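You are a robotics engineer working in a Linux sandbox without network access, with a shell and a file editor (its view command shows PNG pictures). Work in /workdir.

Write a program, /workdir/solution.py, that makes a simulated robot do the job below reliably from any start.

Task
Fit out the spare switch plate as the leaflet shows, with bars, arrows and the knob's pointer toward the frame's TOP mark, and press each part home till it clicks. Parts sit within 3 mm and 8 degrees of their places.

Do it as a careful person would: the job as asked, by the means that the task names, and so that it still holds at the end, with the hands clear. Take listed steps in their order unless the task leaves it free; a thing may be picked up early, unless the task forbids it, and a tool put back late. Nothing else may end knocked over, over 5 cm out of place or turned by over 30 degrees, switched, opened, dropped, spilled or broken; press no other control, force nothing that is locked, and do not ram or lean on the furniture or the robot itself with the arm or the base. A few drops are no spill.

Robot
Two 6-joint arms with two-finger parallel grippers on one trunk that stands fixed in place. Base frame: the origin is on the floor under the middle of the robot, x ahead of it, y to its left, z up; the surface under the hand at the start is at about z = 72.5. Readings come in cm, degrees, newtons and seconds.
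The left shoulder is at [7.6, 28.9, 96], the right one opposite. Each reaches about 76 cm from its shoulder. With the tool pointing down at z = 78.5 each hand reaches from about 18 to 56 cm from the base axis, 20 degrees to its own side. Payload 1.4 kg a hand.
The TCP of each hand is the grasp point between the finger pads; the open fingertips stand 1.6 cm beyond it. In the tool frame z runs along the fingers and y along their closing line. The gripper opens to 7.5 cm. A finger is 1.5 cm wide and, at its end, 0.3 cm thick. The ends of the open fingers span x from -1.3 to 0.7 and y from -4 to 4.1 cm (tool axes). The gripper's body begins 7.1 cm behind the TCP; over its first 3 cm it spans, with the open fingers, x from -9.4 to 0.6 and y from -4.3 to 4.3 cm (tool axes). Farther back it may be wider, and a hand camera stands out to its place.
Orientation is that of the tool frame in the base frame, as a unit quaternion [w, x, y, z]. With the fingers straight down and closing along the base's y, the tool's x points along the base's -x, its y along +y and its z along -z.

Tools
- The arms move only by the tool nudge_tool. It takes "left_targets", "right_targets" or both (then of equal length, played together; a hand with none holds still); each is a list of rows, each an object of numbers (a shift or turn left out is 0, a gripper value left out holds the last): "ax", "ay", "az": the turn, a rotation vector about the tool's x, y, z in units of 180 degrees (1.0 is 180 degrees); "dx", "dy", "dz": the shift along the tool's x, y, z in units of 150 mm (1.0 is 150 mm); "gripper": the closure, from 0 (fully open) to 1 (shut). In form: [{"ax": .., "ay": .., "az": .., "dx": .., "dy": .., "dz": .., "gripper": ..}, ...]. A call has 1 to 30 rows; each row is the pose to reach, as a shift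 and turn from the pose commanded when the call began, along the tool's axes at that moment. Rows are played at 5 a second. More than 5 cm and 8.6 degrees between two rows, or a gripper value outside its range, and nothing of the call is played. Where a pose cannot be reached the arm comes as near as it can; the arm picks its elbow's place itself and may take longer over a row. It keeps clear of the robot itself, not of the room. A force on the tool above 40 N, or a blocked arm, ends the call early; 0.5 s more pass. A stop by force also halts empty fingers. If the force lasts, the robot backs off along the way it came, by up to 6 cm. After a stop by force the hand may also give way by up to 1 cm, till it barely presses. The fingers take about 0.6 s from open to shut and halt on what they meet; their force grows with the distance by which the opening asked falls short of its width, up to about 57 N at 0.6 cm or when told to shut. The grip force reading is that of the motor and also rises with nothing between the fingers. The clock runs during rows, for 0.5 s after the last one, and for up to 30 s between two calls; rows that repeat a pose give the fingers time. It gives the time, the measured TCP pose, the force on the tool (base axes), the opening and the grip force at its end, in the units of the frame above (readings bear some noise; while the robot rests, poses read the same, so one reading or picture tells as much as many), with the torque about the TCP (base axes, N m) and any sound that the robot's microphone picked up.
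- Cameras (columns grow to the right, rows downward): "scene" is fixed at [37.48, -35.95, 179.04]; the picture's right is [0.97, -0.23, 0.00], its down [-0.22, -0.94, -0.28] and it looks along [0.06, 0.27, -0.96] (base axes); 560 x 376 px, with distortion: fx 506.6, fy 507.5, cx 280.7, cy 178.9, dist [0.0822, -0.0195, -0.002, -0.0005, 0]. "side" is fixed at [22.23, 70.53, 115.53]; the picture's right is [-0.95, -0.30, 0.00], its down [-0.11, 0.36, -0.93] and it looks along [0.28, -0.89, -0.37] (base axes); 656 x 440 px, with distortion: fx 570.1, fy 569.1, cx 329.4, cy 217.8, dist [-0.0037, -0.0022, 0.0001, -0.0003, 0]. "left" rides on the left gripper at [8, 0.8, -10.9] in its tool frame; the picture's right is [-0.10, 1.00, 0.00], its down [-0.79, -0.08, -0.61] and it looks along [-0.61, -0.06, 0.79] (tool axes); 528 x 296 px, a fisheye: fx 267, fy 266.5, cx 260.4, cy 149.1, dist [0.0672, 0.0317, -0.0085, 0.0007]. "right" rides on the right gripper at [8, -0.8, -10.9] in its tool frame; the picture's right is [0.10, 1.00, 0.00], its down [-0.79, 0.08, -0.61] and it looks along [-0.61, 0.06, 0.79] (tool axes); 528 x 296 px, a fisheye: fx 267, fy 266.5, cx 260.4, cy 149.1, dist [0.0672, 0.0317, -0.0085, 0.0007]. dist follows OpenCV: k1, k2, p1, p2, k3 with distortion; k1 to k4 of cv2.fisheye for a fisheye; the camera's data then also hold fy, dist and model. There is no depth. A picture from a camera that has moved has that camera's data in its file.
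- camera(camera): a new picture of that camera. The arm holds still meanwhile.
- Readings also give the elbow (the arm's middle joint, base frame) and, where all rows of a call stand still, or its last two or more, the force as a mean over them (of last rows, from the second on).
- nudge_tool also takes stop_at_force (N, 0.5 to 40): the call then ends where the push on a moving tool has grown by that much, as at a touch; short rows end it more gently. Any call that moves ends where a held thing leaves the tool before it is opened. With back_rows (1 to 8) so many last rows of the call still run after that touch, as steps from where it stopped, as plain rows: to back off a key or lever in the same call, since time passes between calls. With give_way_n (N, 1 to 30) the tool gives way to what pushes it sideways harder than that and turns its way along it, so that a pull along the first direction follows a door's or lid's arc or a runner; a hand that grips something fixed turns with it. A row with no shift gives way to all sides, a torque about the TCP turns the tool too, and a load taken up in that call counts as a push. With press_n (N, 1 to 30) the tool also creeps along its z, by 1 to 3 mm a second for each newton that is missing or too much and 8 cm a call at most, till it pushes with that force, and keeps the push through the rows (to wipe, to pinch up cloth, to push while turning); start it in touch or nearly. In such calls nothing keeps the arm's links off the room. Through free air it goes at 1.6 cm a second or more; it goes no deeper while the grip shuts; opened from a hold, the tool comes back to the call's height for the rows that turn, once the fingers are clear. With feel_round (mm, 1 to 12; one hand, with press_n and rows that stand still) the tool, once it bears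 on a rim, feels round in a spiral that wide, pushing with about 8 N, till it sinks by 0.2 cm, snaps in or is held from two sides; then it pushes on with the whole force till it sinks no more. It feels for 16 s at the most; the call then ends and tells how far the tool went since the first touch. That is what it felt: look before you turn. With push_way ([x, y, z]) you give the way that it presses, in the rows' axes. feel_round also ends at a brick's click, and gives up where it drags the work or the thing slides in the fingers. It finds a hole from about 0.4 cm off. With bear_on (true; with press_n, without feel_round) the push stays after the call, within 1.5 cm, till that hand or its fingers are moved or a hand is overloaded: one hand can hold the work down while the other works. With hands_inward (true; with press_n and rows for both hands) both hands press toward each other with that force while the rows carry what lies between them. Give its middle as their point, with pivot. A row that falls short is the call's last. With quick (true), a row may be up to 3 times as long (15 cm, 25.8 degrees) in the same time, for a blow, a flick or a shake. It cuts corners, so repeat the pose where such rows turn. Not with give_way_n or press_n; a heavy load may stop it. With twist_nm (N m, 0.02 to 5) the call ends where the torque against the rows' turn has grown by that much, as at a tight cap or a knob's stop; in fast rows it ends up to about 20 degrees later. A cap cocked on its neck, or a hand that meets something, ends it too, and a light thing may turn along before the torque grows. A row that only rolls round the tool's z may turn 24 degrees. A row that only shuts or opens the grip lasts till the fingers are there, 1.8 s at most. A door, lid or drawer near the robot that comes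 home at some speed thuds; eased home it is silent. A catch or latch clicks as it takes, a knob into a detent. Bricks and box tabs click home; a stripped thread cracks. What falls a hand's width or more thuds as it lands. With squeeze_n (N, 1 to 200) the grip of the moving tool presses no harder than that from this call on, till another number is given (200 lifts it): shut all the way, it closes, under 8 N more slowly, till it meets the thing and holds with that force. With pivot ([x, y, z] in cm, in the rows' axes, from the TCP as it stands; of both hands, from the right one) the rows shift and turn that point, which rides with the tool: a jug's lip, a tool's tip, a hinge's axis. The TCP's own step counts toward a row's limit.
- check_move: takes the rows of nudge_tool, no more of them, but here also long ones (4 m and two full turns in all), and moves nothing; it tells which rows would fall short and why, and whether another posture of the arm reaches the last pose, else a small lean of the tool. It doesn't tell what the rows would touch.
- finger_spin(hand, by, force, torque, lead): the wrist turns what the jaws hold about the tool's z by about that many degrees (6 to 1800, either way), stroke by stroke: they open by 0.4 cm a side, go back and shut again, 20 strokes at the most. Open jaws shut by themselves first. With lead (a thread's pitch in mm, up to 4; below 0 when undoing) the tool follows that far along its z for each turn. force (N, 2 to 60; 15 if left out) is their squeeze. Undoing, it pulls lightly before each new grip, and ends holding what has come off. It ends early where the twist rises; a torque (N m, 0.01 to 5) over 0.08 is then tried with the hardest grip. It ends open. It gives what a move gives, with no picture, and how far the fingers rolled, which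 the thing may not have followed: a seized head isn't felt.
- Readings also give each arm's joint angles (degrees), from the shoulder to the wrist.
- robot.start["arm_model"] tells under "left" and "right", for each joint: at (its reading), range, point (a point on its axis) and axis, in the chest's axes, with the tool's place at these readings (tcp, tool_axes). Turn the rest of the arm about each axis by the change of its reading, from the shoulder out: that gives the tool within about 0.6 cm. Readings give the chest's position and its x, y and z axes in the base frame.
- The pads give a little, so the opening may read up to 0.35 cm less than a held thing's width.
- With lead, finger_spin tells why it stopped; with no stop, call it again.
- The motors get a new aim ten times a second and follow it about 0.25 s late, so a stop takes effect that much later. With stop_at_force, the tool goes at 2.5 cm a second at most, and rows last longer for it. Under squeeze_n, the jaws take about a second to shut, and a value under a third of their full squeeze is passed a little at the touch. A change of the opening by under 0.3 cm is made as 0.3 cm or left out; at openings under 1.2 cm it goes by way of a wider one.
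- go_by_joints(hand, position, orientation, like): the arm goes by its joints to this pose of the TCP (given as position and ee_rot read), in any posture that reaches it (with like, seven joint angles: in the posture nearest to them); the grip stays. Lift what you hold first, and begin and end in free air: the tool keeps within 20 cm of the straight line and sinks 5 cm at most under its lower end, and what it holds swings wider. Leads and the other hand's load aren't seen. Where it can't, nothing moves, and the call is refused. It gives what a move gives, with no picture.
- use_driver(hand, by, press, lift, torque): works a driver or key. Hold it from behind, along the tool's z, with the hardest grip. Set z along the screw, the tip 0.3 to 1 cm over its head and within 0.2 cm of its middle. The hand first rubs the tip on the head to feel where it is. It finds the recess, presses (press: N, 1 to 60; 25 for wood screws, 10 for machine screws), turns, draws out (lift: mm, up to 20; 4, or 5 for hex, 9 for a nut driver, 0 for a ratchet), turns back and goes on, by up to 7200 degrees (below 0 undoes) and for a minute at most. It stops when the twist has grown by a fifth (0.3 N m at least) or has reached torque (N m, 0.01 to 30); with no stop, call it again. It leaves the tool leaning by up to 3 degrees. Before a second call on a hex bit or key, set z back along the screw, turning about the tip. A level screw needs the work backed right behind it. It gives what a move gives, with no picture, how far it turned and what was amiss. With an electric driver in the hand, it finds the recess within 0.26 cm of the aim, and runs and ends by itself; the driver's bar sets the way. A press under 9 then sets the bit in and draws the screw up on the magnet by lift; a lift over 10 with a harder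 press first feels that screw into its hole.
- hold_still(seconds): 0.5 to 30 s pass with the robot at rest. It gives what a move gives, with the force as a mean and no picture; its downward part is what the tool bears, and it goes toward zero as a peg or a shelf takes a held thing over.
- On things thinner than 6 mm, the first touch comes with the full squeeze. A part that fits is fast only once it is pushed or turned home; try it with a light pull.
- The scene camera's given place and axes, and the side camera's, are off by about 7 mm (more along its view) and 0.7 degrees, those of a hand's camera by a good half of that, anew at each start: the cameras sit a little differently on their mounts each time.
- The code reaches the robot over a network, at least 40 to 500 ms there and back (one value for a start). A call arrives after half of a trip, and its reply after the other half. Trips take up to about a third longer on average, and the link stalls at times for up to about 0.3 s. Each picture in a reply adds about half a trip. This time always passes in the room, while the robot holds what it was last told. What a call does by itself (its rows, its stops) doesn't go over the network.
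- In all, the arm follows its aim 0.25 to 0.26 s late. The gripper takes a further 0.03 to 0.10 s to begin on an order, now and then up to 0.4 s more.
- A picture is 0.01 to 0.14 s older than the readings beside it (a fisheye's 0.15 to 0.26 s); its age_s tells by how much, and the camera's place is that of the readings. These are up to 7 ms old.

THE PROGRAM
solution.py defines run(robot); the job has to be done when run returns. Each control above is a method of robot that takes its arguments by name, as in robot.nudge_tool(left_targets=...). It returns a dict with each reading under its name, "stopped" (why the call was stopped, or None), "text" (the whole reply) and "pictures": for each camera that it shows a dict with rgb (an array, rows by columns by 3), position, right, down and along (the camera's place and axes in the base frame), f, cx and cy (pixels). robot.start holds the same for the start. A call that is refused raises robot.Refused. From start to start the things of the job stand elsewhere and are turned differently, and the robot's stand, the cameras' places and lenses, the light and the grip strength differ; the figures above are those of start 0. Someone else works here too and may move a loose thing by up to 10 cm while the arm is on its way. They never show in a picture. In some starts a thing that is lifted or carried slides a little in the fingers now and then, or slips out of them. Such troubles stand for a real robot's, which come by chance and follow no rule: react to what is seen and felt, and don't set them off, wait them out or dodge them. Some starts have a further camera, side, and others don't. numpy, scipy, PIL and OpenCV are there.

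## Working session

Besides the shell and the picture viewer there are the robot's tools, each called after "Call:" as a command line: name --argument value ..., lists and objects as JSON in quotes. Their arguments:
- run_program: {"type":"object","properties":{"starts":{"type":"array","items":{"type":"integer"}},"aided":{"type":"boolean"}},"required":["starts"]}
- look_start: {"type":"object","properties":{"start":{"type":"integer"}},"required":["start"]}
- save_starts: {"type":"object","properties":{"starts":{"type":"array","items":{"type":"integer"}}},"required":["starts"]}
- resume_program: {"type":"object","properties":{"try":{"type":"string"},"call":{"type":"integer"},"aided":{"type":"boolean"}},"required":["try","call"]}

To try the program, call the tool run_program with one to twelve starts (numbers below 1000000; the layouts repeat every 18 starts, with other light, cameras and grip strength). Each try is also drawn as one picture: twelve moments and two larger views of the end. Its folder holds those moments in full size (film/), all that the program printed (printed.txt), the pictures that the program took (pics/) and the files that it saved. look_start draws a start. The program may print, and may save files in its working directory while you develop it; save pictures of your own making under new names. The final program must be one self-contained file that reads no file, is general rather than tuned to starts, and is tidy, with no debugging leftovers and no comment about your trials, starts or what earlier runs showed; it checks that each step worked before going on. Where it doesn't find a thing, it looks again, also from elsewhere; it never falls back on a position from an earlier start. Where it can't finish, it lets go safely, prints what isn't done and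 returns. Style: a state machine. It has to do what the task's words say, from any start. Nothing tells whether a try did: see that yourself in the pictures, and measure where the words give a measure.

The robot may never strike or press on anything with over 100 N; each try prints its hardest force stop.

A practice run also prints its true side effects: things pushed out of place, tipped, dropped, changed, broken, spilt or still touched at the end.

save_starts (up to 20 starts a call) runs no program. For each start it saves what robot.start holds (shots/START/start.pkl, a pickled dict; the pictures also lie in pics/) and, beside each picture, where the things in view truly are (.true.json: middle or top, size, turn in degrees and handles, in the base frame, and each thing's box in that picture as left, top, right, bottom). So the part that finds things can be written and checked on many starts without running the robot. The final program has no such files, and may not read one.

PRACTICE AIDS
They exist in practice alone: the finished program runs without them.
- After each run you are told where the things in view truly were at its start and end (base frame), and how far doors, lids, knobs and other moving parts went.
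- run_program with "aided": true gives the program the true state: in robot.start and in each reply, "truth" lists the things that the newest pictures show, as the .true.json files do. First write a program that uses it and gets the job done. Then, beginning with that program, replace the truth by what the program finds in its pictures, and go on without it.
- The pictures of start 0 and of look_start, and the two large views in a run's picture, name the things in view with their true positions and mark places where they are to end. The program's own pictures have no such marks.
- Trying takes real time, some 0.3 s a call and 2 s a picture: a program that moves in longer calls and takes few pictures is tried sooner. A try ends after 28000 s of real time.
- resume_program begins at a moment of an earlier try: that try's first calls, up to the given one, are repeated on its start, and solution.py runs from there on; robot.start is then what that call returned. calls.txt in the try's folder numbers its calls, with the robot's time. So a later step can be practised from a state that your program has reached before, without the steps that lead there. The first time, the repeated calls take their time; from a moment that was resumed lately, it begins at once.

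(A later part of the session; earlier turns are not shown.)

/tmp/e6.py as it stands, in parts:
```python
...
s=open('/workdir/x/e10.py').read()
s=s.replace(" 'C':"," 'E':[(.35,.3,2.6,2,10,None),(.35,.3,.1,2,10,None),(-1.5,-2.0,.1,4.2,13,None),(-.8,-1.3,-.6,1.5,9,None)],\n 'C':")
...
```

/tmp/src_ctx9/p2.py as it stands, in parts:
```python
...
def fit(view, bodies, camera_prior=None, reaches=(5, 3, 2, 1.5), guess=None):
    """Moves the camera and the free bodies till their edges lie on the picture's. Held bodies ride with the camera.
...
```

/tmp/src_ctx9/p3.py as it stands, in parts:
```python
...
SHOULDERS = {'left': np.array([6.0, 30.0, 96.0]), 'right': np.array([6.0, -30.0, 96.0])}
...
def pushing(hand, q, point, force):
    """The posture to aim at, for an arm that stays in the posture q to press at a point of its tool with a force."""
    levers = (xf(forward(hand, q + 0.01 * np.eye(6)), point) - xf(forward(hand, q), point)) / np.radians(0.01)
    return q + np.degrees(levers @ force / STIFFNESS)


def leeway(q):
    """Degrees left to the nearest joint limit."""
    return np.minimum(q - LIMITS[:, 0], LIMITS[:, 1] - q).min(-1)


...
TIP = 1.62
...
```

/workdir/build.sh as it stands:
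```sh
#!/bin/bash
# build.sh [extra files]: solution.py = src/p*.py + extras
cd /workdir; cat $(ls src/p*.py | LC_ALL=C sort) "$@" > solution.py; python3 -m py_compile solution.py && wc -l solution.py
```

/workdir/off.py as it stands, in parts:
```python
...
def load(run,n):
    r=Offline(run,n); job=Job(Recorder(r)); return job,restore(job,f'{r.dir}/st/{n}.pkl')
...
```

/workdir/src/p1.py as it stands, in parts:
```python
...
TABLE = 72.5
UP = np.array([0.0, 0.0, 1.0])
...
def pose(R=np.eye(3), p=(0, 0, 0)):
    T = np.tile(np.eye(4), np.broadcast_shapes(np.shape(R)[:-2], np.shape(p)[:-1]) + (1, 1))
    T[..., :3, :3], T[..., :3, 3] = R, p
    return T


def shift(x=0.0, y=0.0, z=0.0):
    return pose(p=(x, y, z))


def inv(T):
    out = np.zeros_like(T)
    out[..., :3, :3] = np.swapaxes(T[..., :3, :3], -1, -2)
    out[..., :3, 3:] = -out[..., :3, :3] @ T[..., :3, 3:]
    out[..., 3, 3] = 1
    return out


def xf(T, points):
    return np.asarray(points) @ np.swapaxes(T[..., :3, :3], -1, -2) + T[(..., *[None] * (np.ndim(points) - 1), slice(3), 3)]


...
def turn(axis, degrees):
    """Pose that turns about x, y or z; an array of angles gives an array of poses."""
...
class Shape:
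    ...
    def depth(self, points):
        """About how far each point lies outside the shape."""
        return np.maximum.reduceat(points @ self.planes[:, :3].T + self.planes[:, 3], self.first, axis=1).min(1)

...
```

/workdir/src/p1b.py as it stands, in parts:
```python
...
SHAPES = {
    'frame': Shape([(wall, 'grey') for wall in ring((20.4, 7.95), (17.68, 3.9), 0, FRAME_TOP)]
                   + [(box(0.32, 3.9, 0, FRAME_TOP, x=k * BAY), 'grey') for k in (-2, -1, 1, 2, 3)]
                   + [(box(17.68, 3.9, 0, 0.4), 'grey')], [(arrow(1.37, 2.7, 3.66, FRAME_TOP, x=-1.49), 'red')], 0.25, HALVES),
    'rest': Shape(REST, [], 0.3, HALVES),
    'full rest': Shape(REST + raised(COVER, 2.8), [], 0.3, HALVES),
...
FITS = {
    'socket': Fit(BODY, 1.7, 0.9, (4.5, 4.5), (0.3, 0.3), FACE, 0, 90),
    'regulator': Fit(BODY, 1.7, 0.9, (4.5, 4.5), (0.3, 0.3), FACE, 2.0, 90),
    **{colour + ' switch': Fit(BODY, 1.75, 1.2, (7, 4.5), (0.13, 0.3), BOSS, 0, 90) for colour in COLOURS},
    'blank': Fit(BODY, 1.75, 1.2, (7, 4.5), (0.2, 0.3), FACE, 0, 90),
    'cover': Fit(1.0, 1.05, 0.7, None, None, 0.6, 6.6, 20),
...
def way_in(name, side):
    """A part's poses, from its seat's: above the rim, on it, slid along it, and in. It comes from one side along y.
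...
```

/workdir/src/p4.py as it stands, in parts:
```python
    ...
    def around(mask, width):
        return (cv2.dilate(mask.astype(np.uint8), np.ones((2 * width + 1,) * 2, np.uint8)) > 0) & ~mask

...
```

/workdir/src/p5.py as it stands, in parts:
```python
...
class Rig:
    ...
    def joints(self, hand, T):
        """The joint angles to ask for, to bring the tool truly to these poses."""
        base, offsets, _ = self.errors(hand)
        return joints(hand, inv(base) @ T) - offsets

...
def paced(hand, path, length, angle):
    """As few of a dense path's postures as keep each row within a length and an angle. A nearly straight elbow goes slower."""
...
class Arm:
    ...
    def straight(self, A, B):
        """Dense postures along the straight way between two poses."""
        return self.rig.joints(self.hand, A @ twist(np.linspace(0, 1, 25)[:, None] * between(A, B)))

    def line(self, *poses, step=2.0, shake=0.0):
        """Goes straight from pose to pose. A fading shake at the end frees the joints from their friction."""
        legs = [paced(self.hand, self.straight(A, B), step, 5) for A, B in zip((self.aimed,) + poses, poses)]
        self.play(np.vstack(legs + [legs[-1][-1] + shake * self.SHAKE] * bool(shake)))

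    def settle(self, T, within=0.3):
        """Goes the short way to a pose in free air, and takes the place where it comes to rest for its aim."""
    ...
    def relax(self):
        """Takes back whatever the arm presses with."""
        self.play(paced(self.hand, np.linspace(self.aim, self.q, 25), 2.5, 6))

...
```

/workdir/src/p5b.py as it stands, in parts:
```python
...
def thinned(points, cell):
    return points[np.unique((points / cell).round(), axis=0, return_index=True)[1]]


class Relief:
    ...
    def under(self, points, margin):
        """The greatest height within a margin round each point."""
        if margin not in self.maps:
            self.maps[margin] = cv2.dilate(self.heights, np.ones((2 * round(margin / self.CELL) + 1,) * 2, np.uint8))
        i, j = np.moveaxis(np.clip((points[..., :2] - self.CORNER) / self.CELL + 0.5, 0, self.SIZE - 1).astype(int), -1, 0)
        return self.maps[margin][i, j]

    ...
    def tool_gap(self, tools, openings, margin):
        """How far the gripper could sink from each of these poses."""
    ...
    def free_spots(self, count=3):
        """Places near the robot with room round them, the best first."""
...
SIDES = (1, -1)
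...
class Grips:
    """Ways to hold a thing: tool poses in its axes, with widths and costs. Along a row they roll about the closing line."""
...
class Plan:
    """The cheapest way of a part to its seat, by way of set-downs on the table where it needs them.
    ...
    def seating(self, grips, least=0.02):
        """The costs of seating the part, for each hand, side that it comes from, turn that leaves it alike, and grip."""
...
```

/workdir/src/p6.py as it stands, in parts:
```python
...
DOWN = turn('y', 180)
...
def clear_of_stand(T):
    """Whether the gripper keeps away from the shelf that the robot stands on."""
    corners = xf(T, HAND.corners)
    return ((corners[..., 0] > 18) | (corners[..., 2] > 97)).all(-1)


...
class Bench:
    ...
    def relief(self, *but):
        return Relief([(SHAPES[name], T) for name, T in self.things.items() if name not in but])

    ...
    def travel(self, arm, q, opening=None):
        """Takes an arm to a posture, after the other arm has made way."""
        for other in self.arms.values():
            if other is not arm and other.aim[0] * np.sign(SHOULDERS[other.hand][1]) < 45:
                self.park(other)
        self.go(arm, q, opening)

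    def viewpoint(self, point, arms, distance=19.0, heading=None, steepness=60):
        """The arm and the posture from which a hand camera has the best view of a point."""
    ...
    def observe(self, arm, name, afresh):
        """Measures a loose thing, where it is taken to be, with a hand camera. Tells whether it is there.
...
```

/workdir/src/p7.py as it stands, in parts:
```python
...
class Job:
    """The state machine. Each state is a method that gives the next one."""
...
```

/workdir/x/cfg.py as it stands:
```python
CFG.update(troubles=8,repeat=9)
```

```bash
cd /workdir && for d in runs/035_*; do echo $d; awk '/cover (insert|press|check)/{f=1} /rocker survey/{f=0} f' $d/log.txt | grep -E "^    (on|seen|hover|watch|inspect)" | cut -c1-130; done; cat src/p4.py | sed -n 1,140p
```

```text
runs/035_start27
    watch True 0.89 193 [(1.0, 51), (0.85, 60), (0.98, 42), (0.84, 58), (1.0, 24)]
    watch True 0.86 204 [(1.0, 17), (0.86, 83), (0.91, 66), (0.83, 48), (1.0, 15)]
    hover [ 0.02  0.02  0.11  0.11  0.16 -0.15]
    on [-0.47 -0.55  0.95  9.3  -1.84 -0.03] [3.6, -2.4, 1.9]
    watch True 0.78 120 [(0.55, 31), (0.81, 97), (0.91, 142), (0.88, 40), (0.75, 4)]
    seen [ 0.24 -0.02  0.47  2.7  -1.93  0.37] [2.5, -1.7, 0.6]
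    inspect cover 0.86 0.93 144 [ 0.    0.01  0.13 -0.44 -0.03 -0.39]
    inspect cover 0.92 1.0 136 [ 0.    0.01 -0.03 -0.48  0.2  -0.25]
runs/035_start28
    watch True 0.8 164 [(1.0, 25), (1.0, 4), (0.95, 103), (0.89, 73), (0.76, 76), (0.94, 36)]
    watch True 0.89 164 [(0.75, 16), (1.0, 4), (0.88, 112), (0.89, 73), (0.63, 73), (1.0, 19)]
    hover [-0.07  0.16 -0.3   0.3   0.13 -0.15]
    on [-0.47 -0.46  0.92  9.66 -1.66  0.18] [0.2, -0.7, 0.9]
    watch True 0.24 84 [(0.8, 50), (0.88, 40), (0.91, 100), (0.64, 28)]
    seen [ 0.11  0.09  0.45  7.19  0.14 -0.49] [1.6, -1.5, 2.2]
    inspect cover 0.87 0.95 137 [ 0.01  0.    0.15 -0.29 -0.35 -0.06]
    inspect cover 0.85 0.9 162 [ 0.    0.01 -0.01 -0.16 -0.22 -0.16]
runs/035_start29
    watch True 0.95 165 [(1.0, 36), (0.78, 9), (0.9, 86), (0.93, 68), (0.91, 57), (1.0, 38), (1.0, 5)]
    watch True 0.86 183 [(0.88, 24), (1.0, 5), (0.91, 66), (0.8, 44), (0.86, 50), (0.93, 27)]
    hover [-0.09  0.03  0.02  0.16  0.2  -0.4 ]
    on [-0.52 -0.57  1.1   9.44 -1.64  0.19] [-0.5, 1.5, 2.3]
    watch True 0.41 133 [(1.0, 18), (0.8, 97), (0.94, 133), (0.79, 42), (0.92, 12)]
    seen [ 0.19  0.08  0.38  7.77 -1.05  0.44] [1.7, -1.2, 1.6]
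    inspect cover 0.89 0.99 139 [ 0.    0.01  0.1  -0.34 -0.07 -0.32]
    inspect cover 0.95 1.0 140 [ 0.    0.01  0.   -0.12  0.21 -0.25]
runs/035_start30
    watch True 0.87 197 [(1.0, 24), (0.62, 21), (0.95, 87), (0.87, 69), (0.98, 54), (0.97, 40), (0.86, 7)]
    watch True 0.96 196 [(0.36, 22), (0.59, 22), (0.84, 61), (0.61, 97), (0.96, 52), (0.97, 31)]
    hover [-0.07 -0.15  0.18 -0.35  0.23 -0.21]
    on [ 0.38  0.52  1.18 -9.55  1.82  0.24] [1.3, -1.6, 5.3]
    watch True 0.38 140 [(1.0, 18), (0.8, 96), (0.99, 106), (0.97, 32), (0.79, 19)]
    seen [-0.1  -0.08  0.42 -7.54  1.01  0.37] [1.3, -0.6, 2.2]
    inspect cover 0.95 0.99 142 [ 0.    0.    0.12 -0.48 -0.22  0.26]
    inspect cover 0.96 0.99 143 [ 0.01  0.   -0.02 -0.22 -0.18 -0.1 ]
runs/035_start31
    watch True 0.9 157 [(0.91, 22), (1.0, 5), (0.97, 80), (0.93, 59), (0.8, 79), (0.98, 48), (1.0, 11)]
    watch True 0.92 179 [(1.0, 22), (1.0, 5), (0.94, 94), (0.93, 71), (0.89, 53), (0.85, 33)]
    hover [ 0.01 -0.02 -0.03 -0.2  -0.01 -0.26]
    on [ 0.32  0.5   1.06 -9.63  1.86  0.32] [-3.4, 0.6, 3.9]
    watch True 0.31 91 [(0.77, 53), (0.89, 96), (0.99, 106), (0.73, 45), (0.92, 12)]
    seen [-0.21 -0.07  0.37 -8.25  0.46 -0.34] [1.0, -1.8, 5.7]
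    inspect cover 0.9 0.93 151 [ 0.    0.02  0.18 -0.43 -0.04 -0.48]
    inspect cover 0.95 0.99 162 [ 0.   -0.    0.05 -0.13 -0.05 -0.55]
    inspect cover 0.94 0.98 188 [ 0.   -0.   -0.05 -0.09  0.09 -0.33]
    inspect cover 0.94 1.0 182 [ 0.02 -0.01 -0.01 -0.41  0.37 -0.35]
    inspect cover 0.92 0.99 114 [ 0.01  0.    0.08 -0.13  0.07 -0.13]
    inspect cover 0.92 0.99 117 [ 0.01  0.    0.1  -0.32  0.28 -0.21]
runs/035_start32
    watch True 0.94 229 [(1.0, 19), (0.81, 27), (0.94, 65), (0.82, 57), (0.83, 75), (0.96, 48), (0.8, 10)]
    watch True 0.95 251 [(0.9, 21), (0.77, 26), (0.84, 68), (0.93, 46), (0.91, 54), (0.86, 37)]
    hover [ 0.04 -0.07  0.2  -0.19  0.18  0.09]
    on [-0.52 -0.51  0.81  9.32 -1.51  0.1 ] [-6.0, 4.3, 2.3]
    watch True 0.44 145 [(0.68, 71), (0.73, 116), (0.97, 120), (0.81, 63), (0.87, 15)]
    seen [ 0.04  0.15  0.23  6.35  0.15 -0.04] [2.9, -1.8, 1.5]
    inspect cover 0.96 0.99 159 [ 0.01  0.03  0.12 -0.19 -0.37  0.27]
    inspect cover 0.97 0.98 196 [ 0.01  0.01  0.07 -0.14  0.14  0.13]
runs/035_start33
    watch True 0.93 215 [(0.95, 80), (0.98, 45), (0.78, 89), (0.91, 54), (0.81, 113), (0.52, 87)]
    watch True 0.82 213 [(0.47, 15), (0.97, 31), (0.76, 63), (0.7, 61), (0.7, 93), (0.9, 84)]
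    hover [-0.09  0.04 -0.32 -0.07  0.19  0.22]
    on [-0.08 -0.79  1.24  8.96 -2.15  0.31] [-2.4, -1.6, 3.1]
    watch True 0.42 180 [(1.0, 20), (0.83, 41), (0.67, 58), (0.66, 137), (1.0, 59)]
    seen [ 1.35  0.15  0.93  5.88 -2.01  0.34] [0.3, 0.0, 3.4]
runs/035_start34
    watch True 0.95 179 [(1.0, 24), (1.0, 43), (0.84, 81), (0.83, 46), (0.98, 63), (0.93, 14)]
    watch True 0.89 179 [(1.0, 22), (0.92, 38), (0.88, 100), (0.88, 64), (0.89, 53), (1.0, 6)]
    hover [-0.04 -0.01 -0.02 -0.05 -0.24  0.16]
    on [-0.45 -0.57  0.91  9.21 -1.83  0.38] [-5.1, 3.9, 1.2]
    watch True 0.28 90 [(0.93, 41), (0.79, 62), (0.82, 106), (0.73, 41)]
    seen [ 0.13  0.25  0.43  7.4  -0.94 -0.49] [1.3, -0.9, 0.5]
    inspect cover 0.91 0.98 139 [ 0.01  0.02  0.13 -0.44 -0.34  0.16]
    inspect cover 0.93 0.99 143 [ 0.    0.01  0.07 -0.23 -0.12  0.05]
runs/035_start35
    watch True 0.91 209 [(0.95, 20), (0.97, 63), (0.88, 67), (0.96, 47), (1.0, 51), (0.8, 30)]
    watch True 0.96 211 [(1.0, 22), (0.87, 60), (0.93, 68), (0.96, 84), (0.8, 40), (0.86, 7)]
    hover [ 0.03  0.14  0.07 -0.21  0.15  0.2 ]
    on [ 0.42  0.45  0.95 -9.64  2.08  0.37] [1.7, -1.1, 3.1]
    watch True 0.99 155 [(0.96, 106), (0.82, 67), (0.99, 92), (0.82, 38)]
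    seen [-0.07 -0.05  0.68 -5.78  0.11 -0.38] [0.1, -1.8, 2.5]
    inspect cover 0.95 0.98 157 [-0.    0.    0.2  -0.46  0.15 -0.3 ]
    inspect cover 0.96 0.99 156 [ 0.   -0.    0.03 -0.13  0.19 -0.39]
runs/035_start38
runs/035_start44
    watch True 0.9 249 [(0.96, 23), (0.86, 22), (0.84, 76), (0.89, 66), (1.0, 61), (1.0, 49), (0.82, 11)]
    watch True 0.92 249 [(0.93, 15), (0.78, 18), (0.78, 96), (0.93, 85), (0.86, 59), (0.83, 41), (0.8, 5)]
    hover [ 0.05 -0.16 -0.17 -0.21  0.18 -0.09]
    on [ 0.34  0.6   0.87 -9.24  1.98  0.4 ] [-1.7, 0.6, 1.6]
    watch True 0.42 137 [(0.67, 54), (0.79, 114), (0.98, 107), (0.75, 52), (0.79, 24)]
    seen [ 0.03 -0.07  0.27 -7.21  0.26 -0.3 ] [-0.1, -0.5, 2.9]
    inspect cover 0.94 0.99 147 [ 0.    0.01  0.23 -0.27  0.29 -0.1 ]
    inspect cover 0.95 0.98 177 [ 0.01  0.02  0.11 -0.1   0.39 -0.34]
runs/035_start61
    watch True 0.86 226 [(1.0, 22), (0.85, 95), (0.9, 83), (0.86, 74), (0.95, 42), (1.0, 5)]
    watch True 0.95 226 [(1.0, 15), (0.86, 96), (0.9, 82), (0.73, 67), (0.82, 34)]
    hover [ 0.03  0.21 -0.12  0.43  0.05 -0.08]
    on [-0.47 -0.47  0.94  9.46 -1.78  0.1 ] [-1.4, 1.5, 1.9]
    watch True 0.47 133 [(0.78, 9), (0.84, 93), (0.99, 106), (0.6, 30), (1.0, 6)]
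    seen [ 0.22  0.06  0.3   6.82 -0.5   0.03] [0.7, -1.2, 2.9]
    inspect cover 0.94 0.99 164 [ 0.    0.    0.27 -0.31  0.21 -0.16]
    inspect cover 0.95 1.0 171 [ 0.01 -0.    0.01 -0.28  0.41 -0.2 ]


# ---------------------------------------------------------------- finding things in a picture

WORK_AREA = (17.0, 79.0, -58.0, 54.0)
ON_TABLE = sigmas(0.6, 0.6, 0.003, 0.02, 0.02, 8)
SUPPORTS = {'frame': FRAME_TOP, 'rest': 2.8, 'board': 1.68}
GROUNDS = [list(MATERIALS).index(material) for material in ('table', 'mat', 'wood')]
RANDOM = np.random.default_rng(0)
Find = collections.namedtuple('Find', 'merit body camera')


def score(view, shape, poses, odds):
    """Sum of the odds over the pixels that the shape covers, for each of many poses."""
    C = (inv(view.T) @ poses).astype(np.float32)
    X = xf(C, shape.spots.astype(np.float32))
    facing = np.maximum(inv(C)[:, :3, 3] @ shape.spot_normals.T - (shape.spots * shape.spot_normals).sum(1), 0)
    u, v = np.moveaxis(np.clip(view.project(X) + 0.5, 0, view.size - 1).astype(int), -1, 0)
    return (odds[shape.spot_materials, v, u] * facing * np.einsum('knc,knc->kn', X, X) ** -1.5).sum(1)


def jog(poses, pivot, information, size, count):
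    """So many copies of the poses, each moved by a random twist about a pivot."""
    twists = RANDOM.normal(size=(count, 6)) @ np.linalg.cholesky(np.linalg.inv(information)).T
    return pivot @ twist(size * twists) @ inv(pivot) @ poses[np.arange(count) % len(poses)]


def climb(rate, poses, pivot, information, kept=6):
    """The best rated of the poses, bettered by ever smaller random twists."""
    for size in (1, 0.7, 0.5, 0.3, 0.2, 0):
        rates = np.concatenate([rate(part) for part in np.array_split(poses, len(poses) // 500 + 1)])
        best = poses[np.argsort(-rates)[:kept]]
        poses = np.concatenate([best, jog(best, pivot, information, size, 30 * kept)])
    return best[0]


def seek(view, bodies, others, pivot, information):
    """The motion, among those that the information leaves likely, after which the bodies' edges best meet the picture's."""
    scene, still = [(body.shape, inv(view.T) @ body.T) for body in bodies + others], np.eye(4)[None]
    edges = [visible_edges(view, scene, i, 1.0) for i in range(len(bodies))]
    points = np.vstack([xf(body.T, body.shape.edge[index]) for body, (index, _) in zip(bodies, edges)])
    if len(points) < 10:
        return still[0]
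    some, normals = slice(None, None, len(points) // 200 + 1), np.vstack([normals for _, normals in edges])
    points, facing = points[some], (np.arctan2(*normals[some].T[::-1]) * 8 / np.pi).round().astype(int) % 8

    def rate(motions):
        u, v = np.moveaxis(np.clip(view.project(xf(inv(view.T) @ motions, points)) + 0.5, 0, view.size - 1).astype(int), -1, 0)
        return view.ridges[facing, v, u].mean(1)

    return climb(rate, np.concatenate([still, jog(still, pivot, information, 1.3, 4000)]), pivot, 16 * information, 24)


def judge(view, bodies, body):
    """How well the picture's colours bear a body out, and how well its marks stand out; both up to 1."""
    shape, scene = body.shape, [(b.shape, inv(view.T) @ b.T) for b in bodies]
    corners = view.pixels(xf(body.T, shape.edge))
    step = max(1, int(np.sqrt(np.ptp(corners, axis=0).prod()) / 60))
    low, high = np.clip([corners.min(0) - 4 * step, corners.max(0) + 5 * step], 0, view.size).astype(int)
    if (high - low).min() < 4:
        return -1.0, 0.0
    v, u = np.mgrid[low[1]:high[1]:step, low[0]:high[0]:step]
    _, owner, solid, material, _ = first_hits(scene, view.rays(np.c_[u.ravel(), v.ravel()]))
    owner, solid, material = [hit.reshape(u.shape) for hit in (owner, solid, material)]
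    shown, odds, tones = view.hidden[v, u] == 0, view.odds[:, v, u], view.tones[v, u]
    own = shown & (owner == bodies.index(body))
    if own.sum() < 20:
        return -1.0, 0.0

    def around(mask, width):
        return (cv2.dilate(mask.astype(np.uint8), np.ones((2 * width + 1,) * 2, np.uint8)) > 0) & ~mask

    plain, halo = own & (solid < shape.plain), shown & (owner < 0) & around(own, 3) & ~around(own, 1)
    areas = [(m, plain & (material == m)) for m in np.unique(material[plain])]
    cores = [odds[m][area & ~around(~area, 1)] for m, area in areas]
    agreement = sum(core.sum() / (len(core) + 1) ** 0.5 for core in cores) / (1 + sum(len(core) ** 0.5 for core in cores))
    spill = sum(np.maximum(odds[m][halo & around(area, 3)], 0).sum() for m, area in areas) / (halo.sum() + 10)
    contrasts = []
    for k in range(shape.plain, len(shape.solids)):
        mark = own & (solid == k)
        host = plain & around(mark, 3)
        if mark.any() and host.any():
            contrast = (tones[mark].mean(0) - np.median(tones[host], axis=0)) @ MARK_TONES[shape.solids[k][1]]
            contrasts.append(np.clip(contrast, -0.5, 1) * mark.sum() / (mark.sum() + 1))
    return agreement - spill, np.mean(contrasts) if contrasts else 0.5


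MARK_TONES = {'hole': (-0.5, -1.5, -1.5), 'grey': (0.6, 0.6, 0.6), 'white': (0.5, 0.5, 0.5),
              'red': (2, -2, 0), 'yellow': (1, 1, -2), 'blue': (-2, 0, 2)}


def merit(view, bodies, body):
    """One figure for a fitted body: about 1 for the right thing in the right pose."""
    agreement, marks = judge(view, bodies, body)
    return 0.4 * agreement + 0.6 * body.match ** 2 + 0.2 * marks - 0.1


def blobs(view, odds, name, area, count):
    """Places on the table where the thing's telling material gathers."""
    shape = SHAPES[name]
    solid = shape.solids[1 if name.endswith(('switch', 'rocker', 'socket', 'regulator')) else 0]
    size = 0.3 * np.sqrt(np.ptp(solid[0], axis=0)[:2].prod()) if shape.radius < 5 else 2.5
    grid = np.moveaxis(np.mgrid[area[0] - 3:area[1] + 3:0.25, area[2] - 3:area[3] + 3:0.25], 0, -1)
    height = np.full(grid.shape[:2] + (1,), TABLE + min(shape.high[2], 2.5))
    pixels = view.pixels(np.concatenate([grid, height], -1)).astype(np.float32)
    flat, bare = [cv2.remap(np.maximum(odds[materials].max(0), 0), pixels, None, cv2.INTER_LINEAR)
                  for materials in ([list(MATERIALS).index(solid[1])], GROUNDS)]
    blob = cv2.GaussianBlur(flat, (0, 0), 4 * size) - 0.9 * cv2.GaussianBlur(flat, (0, 0), 9 * size)
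    blob *= np.minimum(1, 0.05 + 4 * cv2.GaussianBlur(bare, (0, 0), 4 * size + 5))
    peak = (blob == cv2.dilate(blob, np.ones((9, 9)))) & (blob > 0.02)
    peak[:12], peak[-12:], peak[:, :12], peak[:, -12:] = False, False, False, False
    return grid[peak][np.argsort(-blob[peak])[:count]]


def ground(points, things):
    """Height of what a thing lies on at each of these points."""
    z = np.full(len(points), TABLE)
    for name, height in SUPPORTS.items():
        if name in things:
            local = xf(inv(things[name]), np.c_[points[:, :2], z])
            z[(np.abs(local[:, :2]) < SHAPES[name].high[:2]).all(1)] = TABLE + height
    return z


def at_rest(shape, T):
    """The pose on the table into which a shape falls when it is let go."""
    rests = (shape.rests[:, None] @ shape.twins).reshape(-1, 4, 4)
    rest = rests[np.argmax(rests[:, 2, :3] @ T[2, :3])]
    centre = xf(T, shape.centre)
    T = about(centre, align(T[:3, :3] @ rest[2, :3], UP)) @ T
    return shift(z=TABLE + xf(rest, shape.centre)[2] - centre[2]) @ T


def backdrop(view, things, name):
    """The other things as bodies, and the colour odds without what these account for."""
    others = [Body(SHAPES[other], T, measured=False) for other, T in things.items() if other != name]
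    odds = view.odds.copy()
    for other in others:
        covered = view.outline(other.shape, other.T, 1) > 0
        for m in set(other.shape.materials) - set(GROUNDS):
```

```bash
cd /workdir && cat > t36.py <<'E'
exec(open('off.py').read())
job,state=load('035_start33',484); b=job.bench; p=job.plan; arm,name,T,width=b.held
print(job.counts,len(p.stops),p.to_go)
grip=inv(T); fit=FITS[name]
print('seating',p.seating(Grips([[grip]],width,0),fit.low-fit.caught)[:, :, :, 0, 0])
for side in SIDES:
  for tw in p.shape.twins:
    for nm,P,play in (('entry',p.seat@shift(z=-1)@way_in(name,side)[0]@tw,0),('low',p.seat@shift(z=fit.low)@tw,.4)):
        t=P@grip; print(side,nm,b.rig.joints(arm.hand,t),p.around.tool_gap(t[None],width+play,0),clear_of_stand(t))
print(p.around.free_spots())
E
python3 t36.py
```

```text
Counter({'carry': 3, 'with this grip': 2, 'survey': 1, 'look': 1, 'grasp': 1, 'insert': 1, 'recover': 1, 'misses': 0}) 12 [6.23 6.23 6.23 6.23 6.23 6.23 6.23 6.23 6.23 6.23 6.23 6.23]
seating [[[inf inf]
  [inf inf]]

 [[inf inf]
  [inf inf]]]
1 entry [ 28.02  86.54  12.38 111.45  -3.68 117.22] [0.16] True
1 low [ 30.31  85.25  12.38 105.76  -8.44 122.54] [-0.46] True
1 entry [ 33.31  42.58  88.98  29.74  18.08 -52.18] [0.75] True
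1 low [ 37.06  39.75 100.49  13.88   9.74 -51.25] [-0.46] True
-1 entry [ 31.25  82.23  12.38  99.64 -11.32 124.8 ] [0.76] True
-1 low [ 30.31  85.25  12.38 105.76  -8.44 122.54] [-0.46] True
-1 entry [ 38.87  35.26 113.26  -3.45   4.74 -51.82] [0.16] True
-1 low [ 37.06  39.75 100.49  13.88   9.74 -51.25] [-0.46] True
[[ 34.    0.   72.5]
 [ 35.   12.   72.5]
 [ 34.  -12.   72.5]]
```

```bash
cd /workdir && sed -n 140,213p src/p4.py; cat x/e10.py | head -50
```

```text
        for m in set(other.shape.materials) - set(GROUNDS):
            odds[m][covered] = np.minimum(odds[m][covered], 0)
    return others, odds


def best_turn(view, body, others, trust=0.2):
    """Fits a body, and tries the turns that leave its outline alike, trusting the given one. Gives the best Find."""
    expected, slack = view.T, None if view.prior is None or body.held else view.prior / 4
    fit(view, others + [body], slack, (4, 2.5, 1.5))
    if len(body.shape.turns) > len(body.shape.twins):
        turned = [body.moved(body.T, angle) for angle in body.shape.turns]
        body = max(turned, key=lambda option: sum(judge(view, others + [option], option)) + trust * (option is turned[0]))
        guess, view.T = view.T, expected
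        fit(view, others + [body], slack, (2, 1.5), guess)
    find, view.T = Find(merit(view, others + [body], body), body, view.T), expected
    return find


def best_fit(view, body, others, odds, information):
    """The best Find of a body from where it is expected, and from where its edges and its colours lead."""
    tinted = climb(lambda poses: score(view, body.shape, poses, odds), jog(body.T[None], body.pivot, information, 1.5, 1000),
                   body.pivot, 4 * information)
    guesses = body.T, seek(view, [body], others, body.pivot, information) @ body.T, tinted
    return max((best_turn(view, body.moved(T), others) for T in guesses), key=lambda find: find.merit)


def identify(view, name, place, things, others, odds, any_side):
    """The Find of a thing, if it were what lies at this place."""
    shape, found = SHAPES[name], []
    step = 0.7 if shape.radius < 5 else 1.5
    points = place + step * np.array([p for p in itertools.product(range(-2, 3), repeat=2) if np.hypot(*p) < 2.3])
    points = np.c_[points, ground(points, things)]
    for k, rest in enumerate(shape.rests if any_side and shape.radius < 5 else shape.rests[:1]):
        poses = pose(p=points)[:, None] @ turn('z', np.arange(0, 360, 20 if shape.radius < 5 else 8)) @ rest
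        T = climb(lambda options: score(view, shape, options, odds), poses.reshape(-1, 4, 4), shift(*place, TABLE),
                  sigmas(step / 2, step / 2, 1e-4, 1e-3, 1e-3, 30 / shape.radius))
        for angle in (0, np.pi)[:1 + (abs(rest[2, 2]) < 0.5)]:
            find = best_turn(view, Body(shape, about(xf(T, shape.centre), rot(angle * UP)) @ T, ON_TABLE), others, 0)
            aloft = xf(find.body.T, shape.corners)[:, 2].min() > TABLE + 3
            found.append(find._replace(merit=find.merit - 0.03 * (k > 0) - 0.08 * aloft))
    return max(found, key=lambda find: find.merit)


def locate(view, things, area=WORK_AREA, any_side=False, refuted=()):
    """Searches a picture for the things that are not known yet, the large ones first. Finds at refuted places count for less."""
    for group in SEARCH_ORDER:
        wanted = [name for name in group if name.replace('full ', '') not in things]
        if not wanted:
            continue
        others, odds = backdrop(view, things, None)
        places, options = [], {}
        for name in wanted:
            for place in blobs(view, odds, name, area, len(wanted) + 2):
                near = [k for k, other in enumerate(places) if np.linalg.norm(other - place) < 2.2] + [len(places)]
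                places.append(place)
                options.setdefault((name, near[0]), identify(view, name, place, things, others, odds, any_side))
        gains = np.zeros((len(wanted), len(places)))
        for (name, k), find in options.items():
            doubts = sum(np.linalg.norm((xf(find.body.T, find.body.shape.centre) - place)[:2]) < 4 for place in refuted)
            gains[wanted.index(name), k] = max(find.merit - 0.12 * doubts - FOUND, 0)
        for i, k in zip(*linear_sum_assignment(-gains)):
            if gains[i, k] > 0:
                things[wanted[i].replace('full ', '')] = options[wanted[i], k].body.T
                LOG.append((wanted[i], gains[i, k] + FOUND))
                if wanted[i] == 'full rest':
                    things['cover'] = things['rest'] @ shift(z=SUPPORTS['rest'])


SEARCH_ORDER = [('full rest',), ('frame',), ('rest',), ('cover',), ('full board',), ('board',), ('guard',),
                ('blue switch', 'blue rocker'), ('yellow switch', 'yellow rocker'), ('red switch', 'red rocker'),
                ('socket', 'regulator', 'blank', 'knob')]
THINGS = ['frame', 'rest', 'board', *LEAFLET]
FOUND, STILL_THERE, OUTLINED = 0.5, 0.33, 0.45
LOG = []

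def cover_way(side, sx, sy, steps):
    """steps: (x, y, z, slant y, slant x, force or None), x and y counted from the start's side"""
    return [(shift(x, side*y, z) @ turn('y', a) @ turn('x', -b*side), None if F is None else np.array([F[0], side*F[1], F[2]],float)) for x,y,z,a,b,F in steps]
WAYS={
 'old':[(.25,.35,2.6,1.5,6,None),(.25,.35,.4,1.5,6,None),(-.9,-.9,.4,1.5,6,None),(-.3,-.3,-.2,0,6,None)],
 'B':[(.25,.3,2.6,1.5,10,None),(.25,.3,.1,1.5,10,None),(-1.0,-1.8,.1,3.2,13,None),(-.5,-1.2,-.6,1,9,None)],
 'E':[(.35,.3,2.6,2,10,None),(.35,.3,.1,2,10,None),(-1.5,-2.0,.1,4.2,13,None),(-.8,-1.3,-.6,1.5,9,None)],
 'C':[(.25,.3,2.6,1.5,10,None),(.25,.3,.9,1.5,10,(0,0,-3)),(-.2,-.1,.85,1.5,10,(-2.5,-4,-2.5)),(-.2,-.1,.45,0,6,(-1,-2.5,-4))],
 'D':[(.3,.3,2.6,2,10,None),(.3,.3,1.0,2,10,(0,0,-3)),(.3,-.1,.95,2,10,(0,-4,-2.5)),(-.2,-.1,.85,1.5,10,(-3,-3,-2.5)),(-.2,-.1,.45,0,6,(-1,-2.5,-4))],
}
def trial(s):
    b,arm=s.bench,s.arm; seat=seat_of('cover',s.things); 
    twin=min(SHAPES['cover'].twins,key=lambda t:apart(seat@t,s.way[-1])[1]); side=np.sign((inv(seat)@s.way[0])[1,3])
    for key in CFG['ways']:
        W=cover_way(side,0,0,WAYS[key]); s.hover(seat@W[0][0]@twin); T=b.held.T; out=[]
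        for k,(P,F) in enumerate(W[1:]):
            tool=seat@P@twin@inv(T); q=s.rig.joints(arm.hand,tool)
            if F is not None: q=pushing(arm.hand,q,xf(inv(tool)@seat@P,(3,side*2.5,0)),seat[:3,:3]@F)
            arm.play(paced(arm.hand,np.linspace(arm.aim,q,25),.35,5),lag=9)
            if k==0 or k==len(W)-3: out.append((between(seat,arm.tool@T@inv(twin))*S6*[1,side,1,-side,1,1])[:5])
        b.watch(arm); LOG.clear()
        builtins.print(key,*out,'SEEN',between(seat,arm.tool@b.held.T@inv(twin))*S6*[1,side,1,-side,1,1],arm.reply[arm.hand+'_contact_force'])
        arm.line(shift(z=2.2)@arm.tool,step=.8)
    raise Stop
trial.__name__='insert'; Job.insert=trial
```

```bash
cd /workdir && cat > x/e11.py <<'E'

def choose(s):
    s.name='blank'; return s.survey
Job.choose=choose
def trial(s):
    b=s.bench; name='blank'; shape=SHAPES[name]
    for k,(tilt,roll,F) in enumerate([(45,90,3),(45,90,7),(0,0,4),(40,0,4),(45,45,4),(-20,0,4),(45,-90,4)]):
        T=s.things[name]; mid=xf(T,shape.centre); long=T[:3,1]*(1 if (T[0,1]>0)==(k%2==0) else -1)
        hand='left' if mid[1]>0 else 'right'; arm=s.arm=b.arms[hand]
        heading=np.degrees(np.arctan2(*(mid-SHOULDERS[hand])[1::-1]))
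        body=xf(T,(0,0,1.2)); tip=np.r_[(body-long*.9)[:2],TABLE+2.1]
        tool=pose(p=tip)@turn('z',heading)@turn('y',-tilt)@DOWN@turn('z',roll)@shift(z=-TIP)
        q=s.rig.joints(hand,tool)
        if leeway(q)<3 or b.relief(name).tool_gap(tool[None],0,.3)[0]<.5: builtins.print('skip',tilt,roll,q); continue
        b.travel(arm,s.rig.joints(hand,shift(z=4.5)@tool),0); arm.settle(shift(z=1.2)@tool); arm.line(shift(z=-.8)@tool,step=.5)
        way=long*2.5; ps=paced(hand,arm.straight(tool,pose(p=way)@tool),.3,3)
        aims=[pushing(hand,p,TIP*UP,-F*UP) for p in [q,*ps]]
        arm.play(np.linspace(arm.aim,aims[0],8),lag=np.inf); a=xf(arm.tool,TIP*UP); f=arm.reply[hand+'_contact_force']
        arm.play(aims,lag=np.inf); e=xf(arm.tool,TIP*UP); arm.relax(); arm.line(shift(z=4.5)@arm.tool,step=1)
        a2,q2=b.viewpoint(mid,[arm],steepness=70); b.travel(a2,q2,7.5); ok=b.observe(a2,name,True)
        builtins.print(tilt,roll,F,'landed',a-tip,f,'tip moved',e-a,'part moved',xf(s.things[name],shape.centre)-mid if ok else None,'way',way)
        if not ok: break
    raise Stop
trial.__name__='grasp'; Job.grasp=trial
E
echo "CFG.update(troubles=2)" > x/cfg.py; ./build.sh x/rec.py x/cfg.py x/e11.py
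```

```text
2046 solution.py
```

Call:
run_program --starts '[27,34]'

```text
start 27: the program ran to its end; ended at 256 s after 132 calls; force stops 0; side effects: none; picture: runs/036_start27/film.png
truly, at the start (base frame, cm): socket module middle [37.8, 9.5, 74.1], turned 118.0 degrees; fan regulator middle [54.6, 30.0, 74.5], turned -115.0 degrees; blank module middle [41.0, -21.8, 73.5], turned 110.0 degrees; blue switch module middle [38.3, -6.4, 73.5], turned 89.0 degrees; blue barred rocker middle [56.7, -33.0, 74.6], turned -109.0 degrees; yellow switch module middle [36.9, -31.9, 73.5], turned -164.0 degrees; yellow barred rocker middle [60.1, -23.1, 74.6], turned -109.0 degrees; red switch module middle [32.6, -14.2, 73.5], turned -110.0 degrees; red barred rocker middle [58.4, -28.0, 74.6], turned -109.0 degrees; regulator knob middle [48.0, 26.5, 73.2], turned 127.0 degrees; socket guard middle [55.2, -15.0, 73.6], turned -22.0 degrees; plate cover middle [59.3, 7.7, 75.7], turned -89.0 degrees; cream towel middle [61.4, -58.7, 74.3], its own corners [[50.8, -63.3, 73.0], [59.9, -66.4, 73.0], [73.3, -70.0, 72.9], [52.8, -59.1, 78.2]], 32% lying open; rocker board middle [58.4, -28.0, 73.5], turned -109.0 degrees; cover rest middle [59.3, 7.7, 73.9], turned -89.0 degrees
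truly, at the end (base frame, cm): socket module middle [37.8, 9.5, 74.1], turned 118.0 degrees; fan regulator middle [54.6, 30.0, 74.5], turned -115.0 degrees; blank module middle [42.0, -21.6, 73.5], turned 111.0 degrees; blue switch module middle [38.3, -6.4, 73.5], turned 89.0 degrees; blue barred rocker middle [56.7, -33.0, 74.6], turned -109.0 degrees; yellow switch module middle [36.9, -31.9, 73.5], turned -164.0 degrees; yellow barred rocker middle [60.1, -23.1, 74.6], turned -109.0 degrees; red switch module middle [32.6, -14.2, 73.5], turned -110.0 degrees; red barred rocker middle [58.4, -28.0, 74.6], turned -109.0 degrees; regulator knob middle [48.0, 26.5, 73.2], turned 127.0 degrees; socket guard middle [55.2, -15.0, 73.6], turned -22.0 degrees; plate cover middle [59.3, 7.7, 75.7], turned -89.0 degrees; rocker board middle [58.4, -28.0, 73.5], turned -109.0 degrees; cover rest middle [59.3, 7.7, 73.9], turned -89.0 degrees; cream towel middle [61.4, -58.7, 74.3], its own corners [[50.8, -63.3, 73.0], [59.9, -66.4, 73.0], [73.3, -70.0, 72.9], [52.8, -59.1, 78.2]], 32% lying open
45 90 3 landed [0.27 0.08 0.03] [1.0, 0.6, 0.3] tip moved [ 1.55  0.94 -0.07] part moved [ 0.12 -0.14  0.  ] way [ 2.34  0.89 -0.  ]
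45 90 7 landed [ 0.23 -0.11 -0.08] [1.7, 0.9, 4.0] tip moved [-2.34 -0.67 -0.06] part moved [-0.06 -0.03  0.  ] way [-2.34 -0.89  0.  ]
0 0 4 landed [ 0.09 -0.   -0.07] [1.7, 0.5, 4.2] tip moved [0.49 0.33 0.02] part moved [-0.03  0.17 -0.  ] way [2.34 0.89 0.  ]
40 0 4 landed [0.78 0.21 0.48] [2.4, 1.6, 2.9] tip moved [-2.28 -0.65  0.02] part moved [-0.14  0.14  0.  ] way [-2.33 -0.89  0.  ]
45 45 4 landed [0.36 0.09 0.4 ] [1.5, 1.7, 0.3] tip moved [ 1.23  0.9  -0.14] part moved [-0.15 -0.23 -0.  ] way [ 2.33  0.92 -0.  ]
-20 0 4 landed [ 0.01 -0.06 -0.01] [-0.6, 0.4, 4.6] tip moved [-0.07 -0.21 -0.01] part moved [0.23 0.06 0.  ] way [-2.33 -0.91  0.  ]
45 -90 4 landed [0.51 0.22 0.45] [0.4, 0.6, 2.1] tip moved [ 1.55  0.21 -0.06] part moved [0.97 0.53 0.  ] way [ 2.33  0.91 -0.  ]
blank @47: sv lk <STOPPED>

start 34: the program ran to its end; ended at 228 s after 121 calls; force stops 0; side effects: none; picture: runs/036_start34/film.png
truly, at the start (base frame, cm): socket module middle [52.3, -33.9, 74.1], turned 98.0 degrees; fan regulator middle [37.8, 0.0, 74.5], turned -28.0 degrees; blank module middle [44.0, -21.9, 73.5], turned -75.0 degrees; blue switch module middle [36.3, -13.9, 73.5], turned 32.0 degrees; blue barred rocker middle [62.8, -36.4, 74.6], turned -90.0 degrees; yellow switch module middle [59.5, -18.9, 73.5], turned -160.0 degrees; yellow barred rocker middle [62.8, -26.0, 74.6], turned -90.0 degrees; red switch module middle [73.5, -32.9, 73.5], turned 1.0 degrees; red barred rocker middle [62.8, -31.2, 74.6], turned -90.0 degrees; regulator knob middle [43.0, 20.3, 73.2], turned 150.0 degrees; socket guard middle [52.0, -16.3, 73.6], turned -54.0 degrees; plate cover middle [61.3, 4.8, 75.7], turned -92.0 degrees; cover rest middle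 [61.3, 4.8, 73.9], turned -92.0 degrees; rocker board middle [62.8, -31.2, 73.5], turned -90.0 degrees
truly, at the end (base frame, cm): socket module middle [52.3, -33.9, 74.1], turned 98.0 degrees; fan regulator middle [37.8, 0.0, 74.5], turned -28.0 degrees; blank module middle [44.2, -21.9, 73.5], turned -75.0 degrees; blue switch module middle [36.3, -13.9, 73.5], turned 32.0 degrees; blue barred rocker middle [62.8, -36.4, 74.6], turned -90.0 degrees; yellow switch module middle [59.5, -18.9, 73.5], turned -160.0 degrees; yellow barred rocker middle [62.8, -26.0, 74.6], turned -90.0 degrees; red switch module middle [73.5, -32.9, 73.5], turned 1.0 degrees; red barred rocker middle [62.8, -31.2, 74.6], turned -90.0 degrees; regulator knob middle [43.0, 20.3, 73.2], turned 150.0 degrees; socket guard middle [52.0, -16.3, 73.6], turned -54.0 degrees; plate cover middle [61.3, 4.8, 75.7], turned -92.0 degrees; rocker board middle [62.8, -31.2, 73.5], turned -90.0 degrees; cover rest middle [61.3, 4.8, 73.9], turned -92.0 degrees; switch plate leaflet middle [82.9, -7.5, 85.8], turned -90.0 degrees
45 90 3 landed [ 0.12 -0.08 -0.1 ] [0.7, 0.7, -0.2] tip moved [ 1.77  0.68 -0.04] part moved [0.2  0.18 0.  ] way [2.42 0.65 0.  ]
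45 90 7 landed [ 0.13 -0.21 -0.13] [2.4, 0.8, 3.7] tip moved [-2.43 -0.73  0.02] part moved [0.06 0.01 0.  ] way [-2.41 -0.65 -0.  ]
0 0 4 landed [ 0.15  0.06 -0.12] [0.0, 0.2, 2.9] tip moved [0.5  0.23 0.04] part moved [ 0.08 -0.06  0.  ] way [2.41 0.66 0.  ]
40 0 4 landed [0.28 0.02 0.28] [-3.3, 0.9, 6.3] tip moved [-1.83 -0.41  0.05] part moved [-0.3  -0.02  0.  ] way [-2.42 -0.64 -0.  ]
45 45 4 landed [ 0.41 -0.12  0.31] [-0.3, 0.5, -0.4] tip moved [ 2.19  0.63 -0.05] part moved [-0.12 -0.18 -0.  ] way [ 2.41  0.66 -0.  ]
skip -20 0 [12.13 81.27 29.25 90.69 -1.57  1.  ]
45 -90 4 landed [0.12 0.1  0.06] [1.3, -0.4, 2.4] tip moved [ 1.58  0.1  -0.09] part moved [ 0.21  0.2  -0.  ] way [ 2.42  0.64 -0.  ]
blank @48: sv lk <STOPPED>
```

```bash
cd /workdir && python3 - <<'E'
import pickle,glob
s=pickle.load(open(sorted(glob.glob('shots/*/start.pkl'))[0],'rb'))
for j in s['arm_model']['left']['joints'] if isinstance(s['arm_model']['left'],dict) and 'joints' in s['arm_model']['left'] else [s['arm_model']['left']]: print(j)
E
grep -h "out of reach" runs/035_*/log.txt | cut -c1-400
cat > t37.py <<'E'
exec(open('off.py').read())
job,state=load('035_start38',450); b=job.bench; p=Plan(b.rig,'blank',b.things,[]); T=b.things['blank']; self=p
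outline, middle = xf(T, thinned(self.shape.edge, 0.3)), xf(T, self.shape.centre)
print({k:(xf(T,SHAPES[k].centre),np.degrees(np.arctan2(T[1,0],T[0,0])).round()) for k,T in b.things.items() if k in('cover','rest','board','blank')})
def gap(rel,tools,op,mb,mf):
    gaps = [rel.gap(xf(tools, rel.BULK), mb)]
    for s in (1, -1):
        f = tools.copy(); f[:, :3, 3] += tools[:, :3, 1] * op * s / 2
        gaps.append(rel.gap(xf(f, rel.TIPS * (1, s, 1)), mf))
    return np.min(gaps,0)
G=np.array(list(itertools.product(range(-90,91,15),range(-60,31,5),range(40,66,3),range(-115,116,15)))); phi,heading,tilt,roll=G.T
side=turn('z',phi)[:,:3,0]
r=np.arange(0,4,.05); ex=np.array([r[np.argmax(p.everything.under(middle+r[:,None]*turn('z',a)[:3,0],0)<TABLE+.5)] for a in range(-90,91,15)])[(phi+90)//15]
tools=pose(p=middle+side*(ex+.6)[:,None])@turn('z',heading)@turn('y',-tilt)@DOWN@turn('z',roll)@shift(z=-TIP)
tools[:,2,3]-=np.minimum(gap(p.everything,tools,0,.5,0),gap(p.around,tools,0,.5,.3)-.3)
q=b.rig.joints('left',tools); depth=outline[:,2].max()-xf(tools,TIP*UP)[:,2]; lw=leeway(q)
for a in range(-90,91,15):
    m=np.flatnonzero((phi==a)&(depth>.2))
    if len(m): k=m[np.argmax(lw[m]+0*depth[m])]; print(G[k],q[k],'depth',depth[k].round(2),'leeway',lw[k].round(1))
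E
python3 t37.py
```

```text
{'at': [34.74, 22.18, 0.0, 83.49, 74.12, 90.21, 34.64], 'range': [[-148.0, 173.0], [-88.0, 118.0], [0.0, 0.0], [2.0, 175.0], [-88.0, 88.0], [2.0, 178.0], [-118.0, 118.0]], 'point': [[6.0, 30.0, -4.09], [7.64, 28.86, 0.0], [7.64, 28.86, 0.0], [15.83, 23.18, 24.45], [36.55, 8.82, 23.61], [39.82, 6.55, 16.22], [36.59, 8.81, 12.68]], 'axis': [[0.0, 0.0, -1.0], [0.5698, 0.8218, 0.0], [0.0, 0.0, 0.0], [0.5698, 0.8218, 0.0], [0.5698, 0.8218, 0.0], [0.8218, -0.5698, 0.0038], [-0.0052, -0.0009, 1.0]], 'slides': [False, False, False, False, False, False, False], 'tcp': [32.26, 8.82, -0.44], 'tool_axes': [[-1.0, 0.0017, -0.0052], [0.0017, 1.0, 0.0009], [0.0052, 0.0009, -1.0]]}
    ODD 605 {'right hand out of reach, approached as far as the arm can': "row 21 (row 21: the arm would meet the robot's body; short by 1.4 cm and 2.0 degrees)"}
    ODD 163 {'left hand out of reach, approached as far as the arm can': "row 4 (row 4: the arm would meet the robot's body; short by 0.3 cm and 1.0 degrees)"}
    ODD 168 {'left hand out of reach, approached as far as the arm can': "row 7 (row 7: the arm would meet the robot's body; short by 0.4 cm and 1.0 degrees)"}
{'rest': (array([63.72, 24.84, 73.9 ]), np.float64(94.0)), 'cover': (array([63.89, 24.96, 75.6 ]), np.float64(94.0)), 'board': (array([67.62, -8.31, 73.55]), np.float64(114.0)), 'blank': (array([73.31,  8.63, 73.51]), np.float64(3.0))}
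[-90   5  61 -70] [-22.43  79.8   53.14 -11.41  22.79 -82.22] depth 0.38 leeway 29.1
[-75   0  61 -55] [-21.09  81.32  47.48  -8.54  17.37 -63.68] depth 0.2 leeway 23.5
[-60  -5  61 -55] [-19.77  85.13  39.92  -5.69  11.91 -60.38] depth 0.33 leeway 15.9
[-45  -5  61 -70] [-18.66  86.    40.45  -7.2   10.95 -74.81] depth 0.39 leeway 16.4
[-30 -60  40  35] [-14.73  89.48  13.21  46.3  -28.14  74.63] depth 0.5 leeway -10.8
[-15 -60  40  35] [-14.1   89.46  13.21  46.6  -28.46  75.24] depth 0.5 leeway -10.8
[  0 -60  40  35] [-13.56  89.44  13.21  46.86 -28.73  75.77] depth 0.5 leeway -10.8
[ 15 -30  52  65] [-17.67  91.75  19.8   16.64 -10.66  74.57] depth 0.23 leeway -4.2
[ 30 -60  40  35] [-12.43  89.48  13.21  47.35 -29.29  76.88] depth 0.57 leeway -10.8
[ 45 -15  58  65] [-19.91  84.09  40.73  -3.19   3.19  64.3 ] depth 0.21 leeway 16.7
[ 60 -35  46  80] [-15.11  87.25  26.33  21.73 -15.14  96.02] depth 0.24 leeway 2.3
[ 75 -30  46  80] [-16.45  81.84  38.11  14.4  -10.67  91.41] depth 0.41 leeway 14.1
[ 90   5  52 -70] [-16.82  76.45  52.17   1.    16.06 -81.94] depth 0.29 leeway 28.2
```

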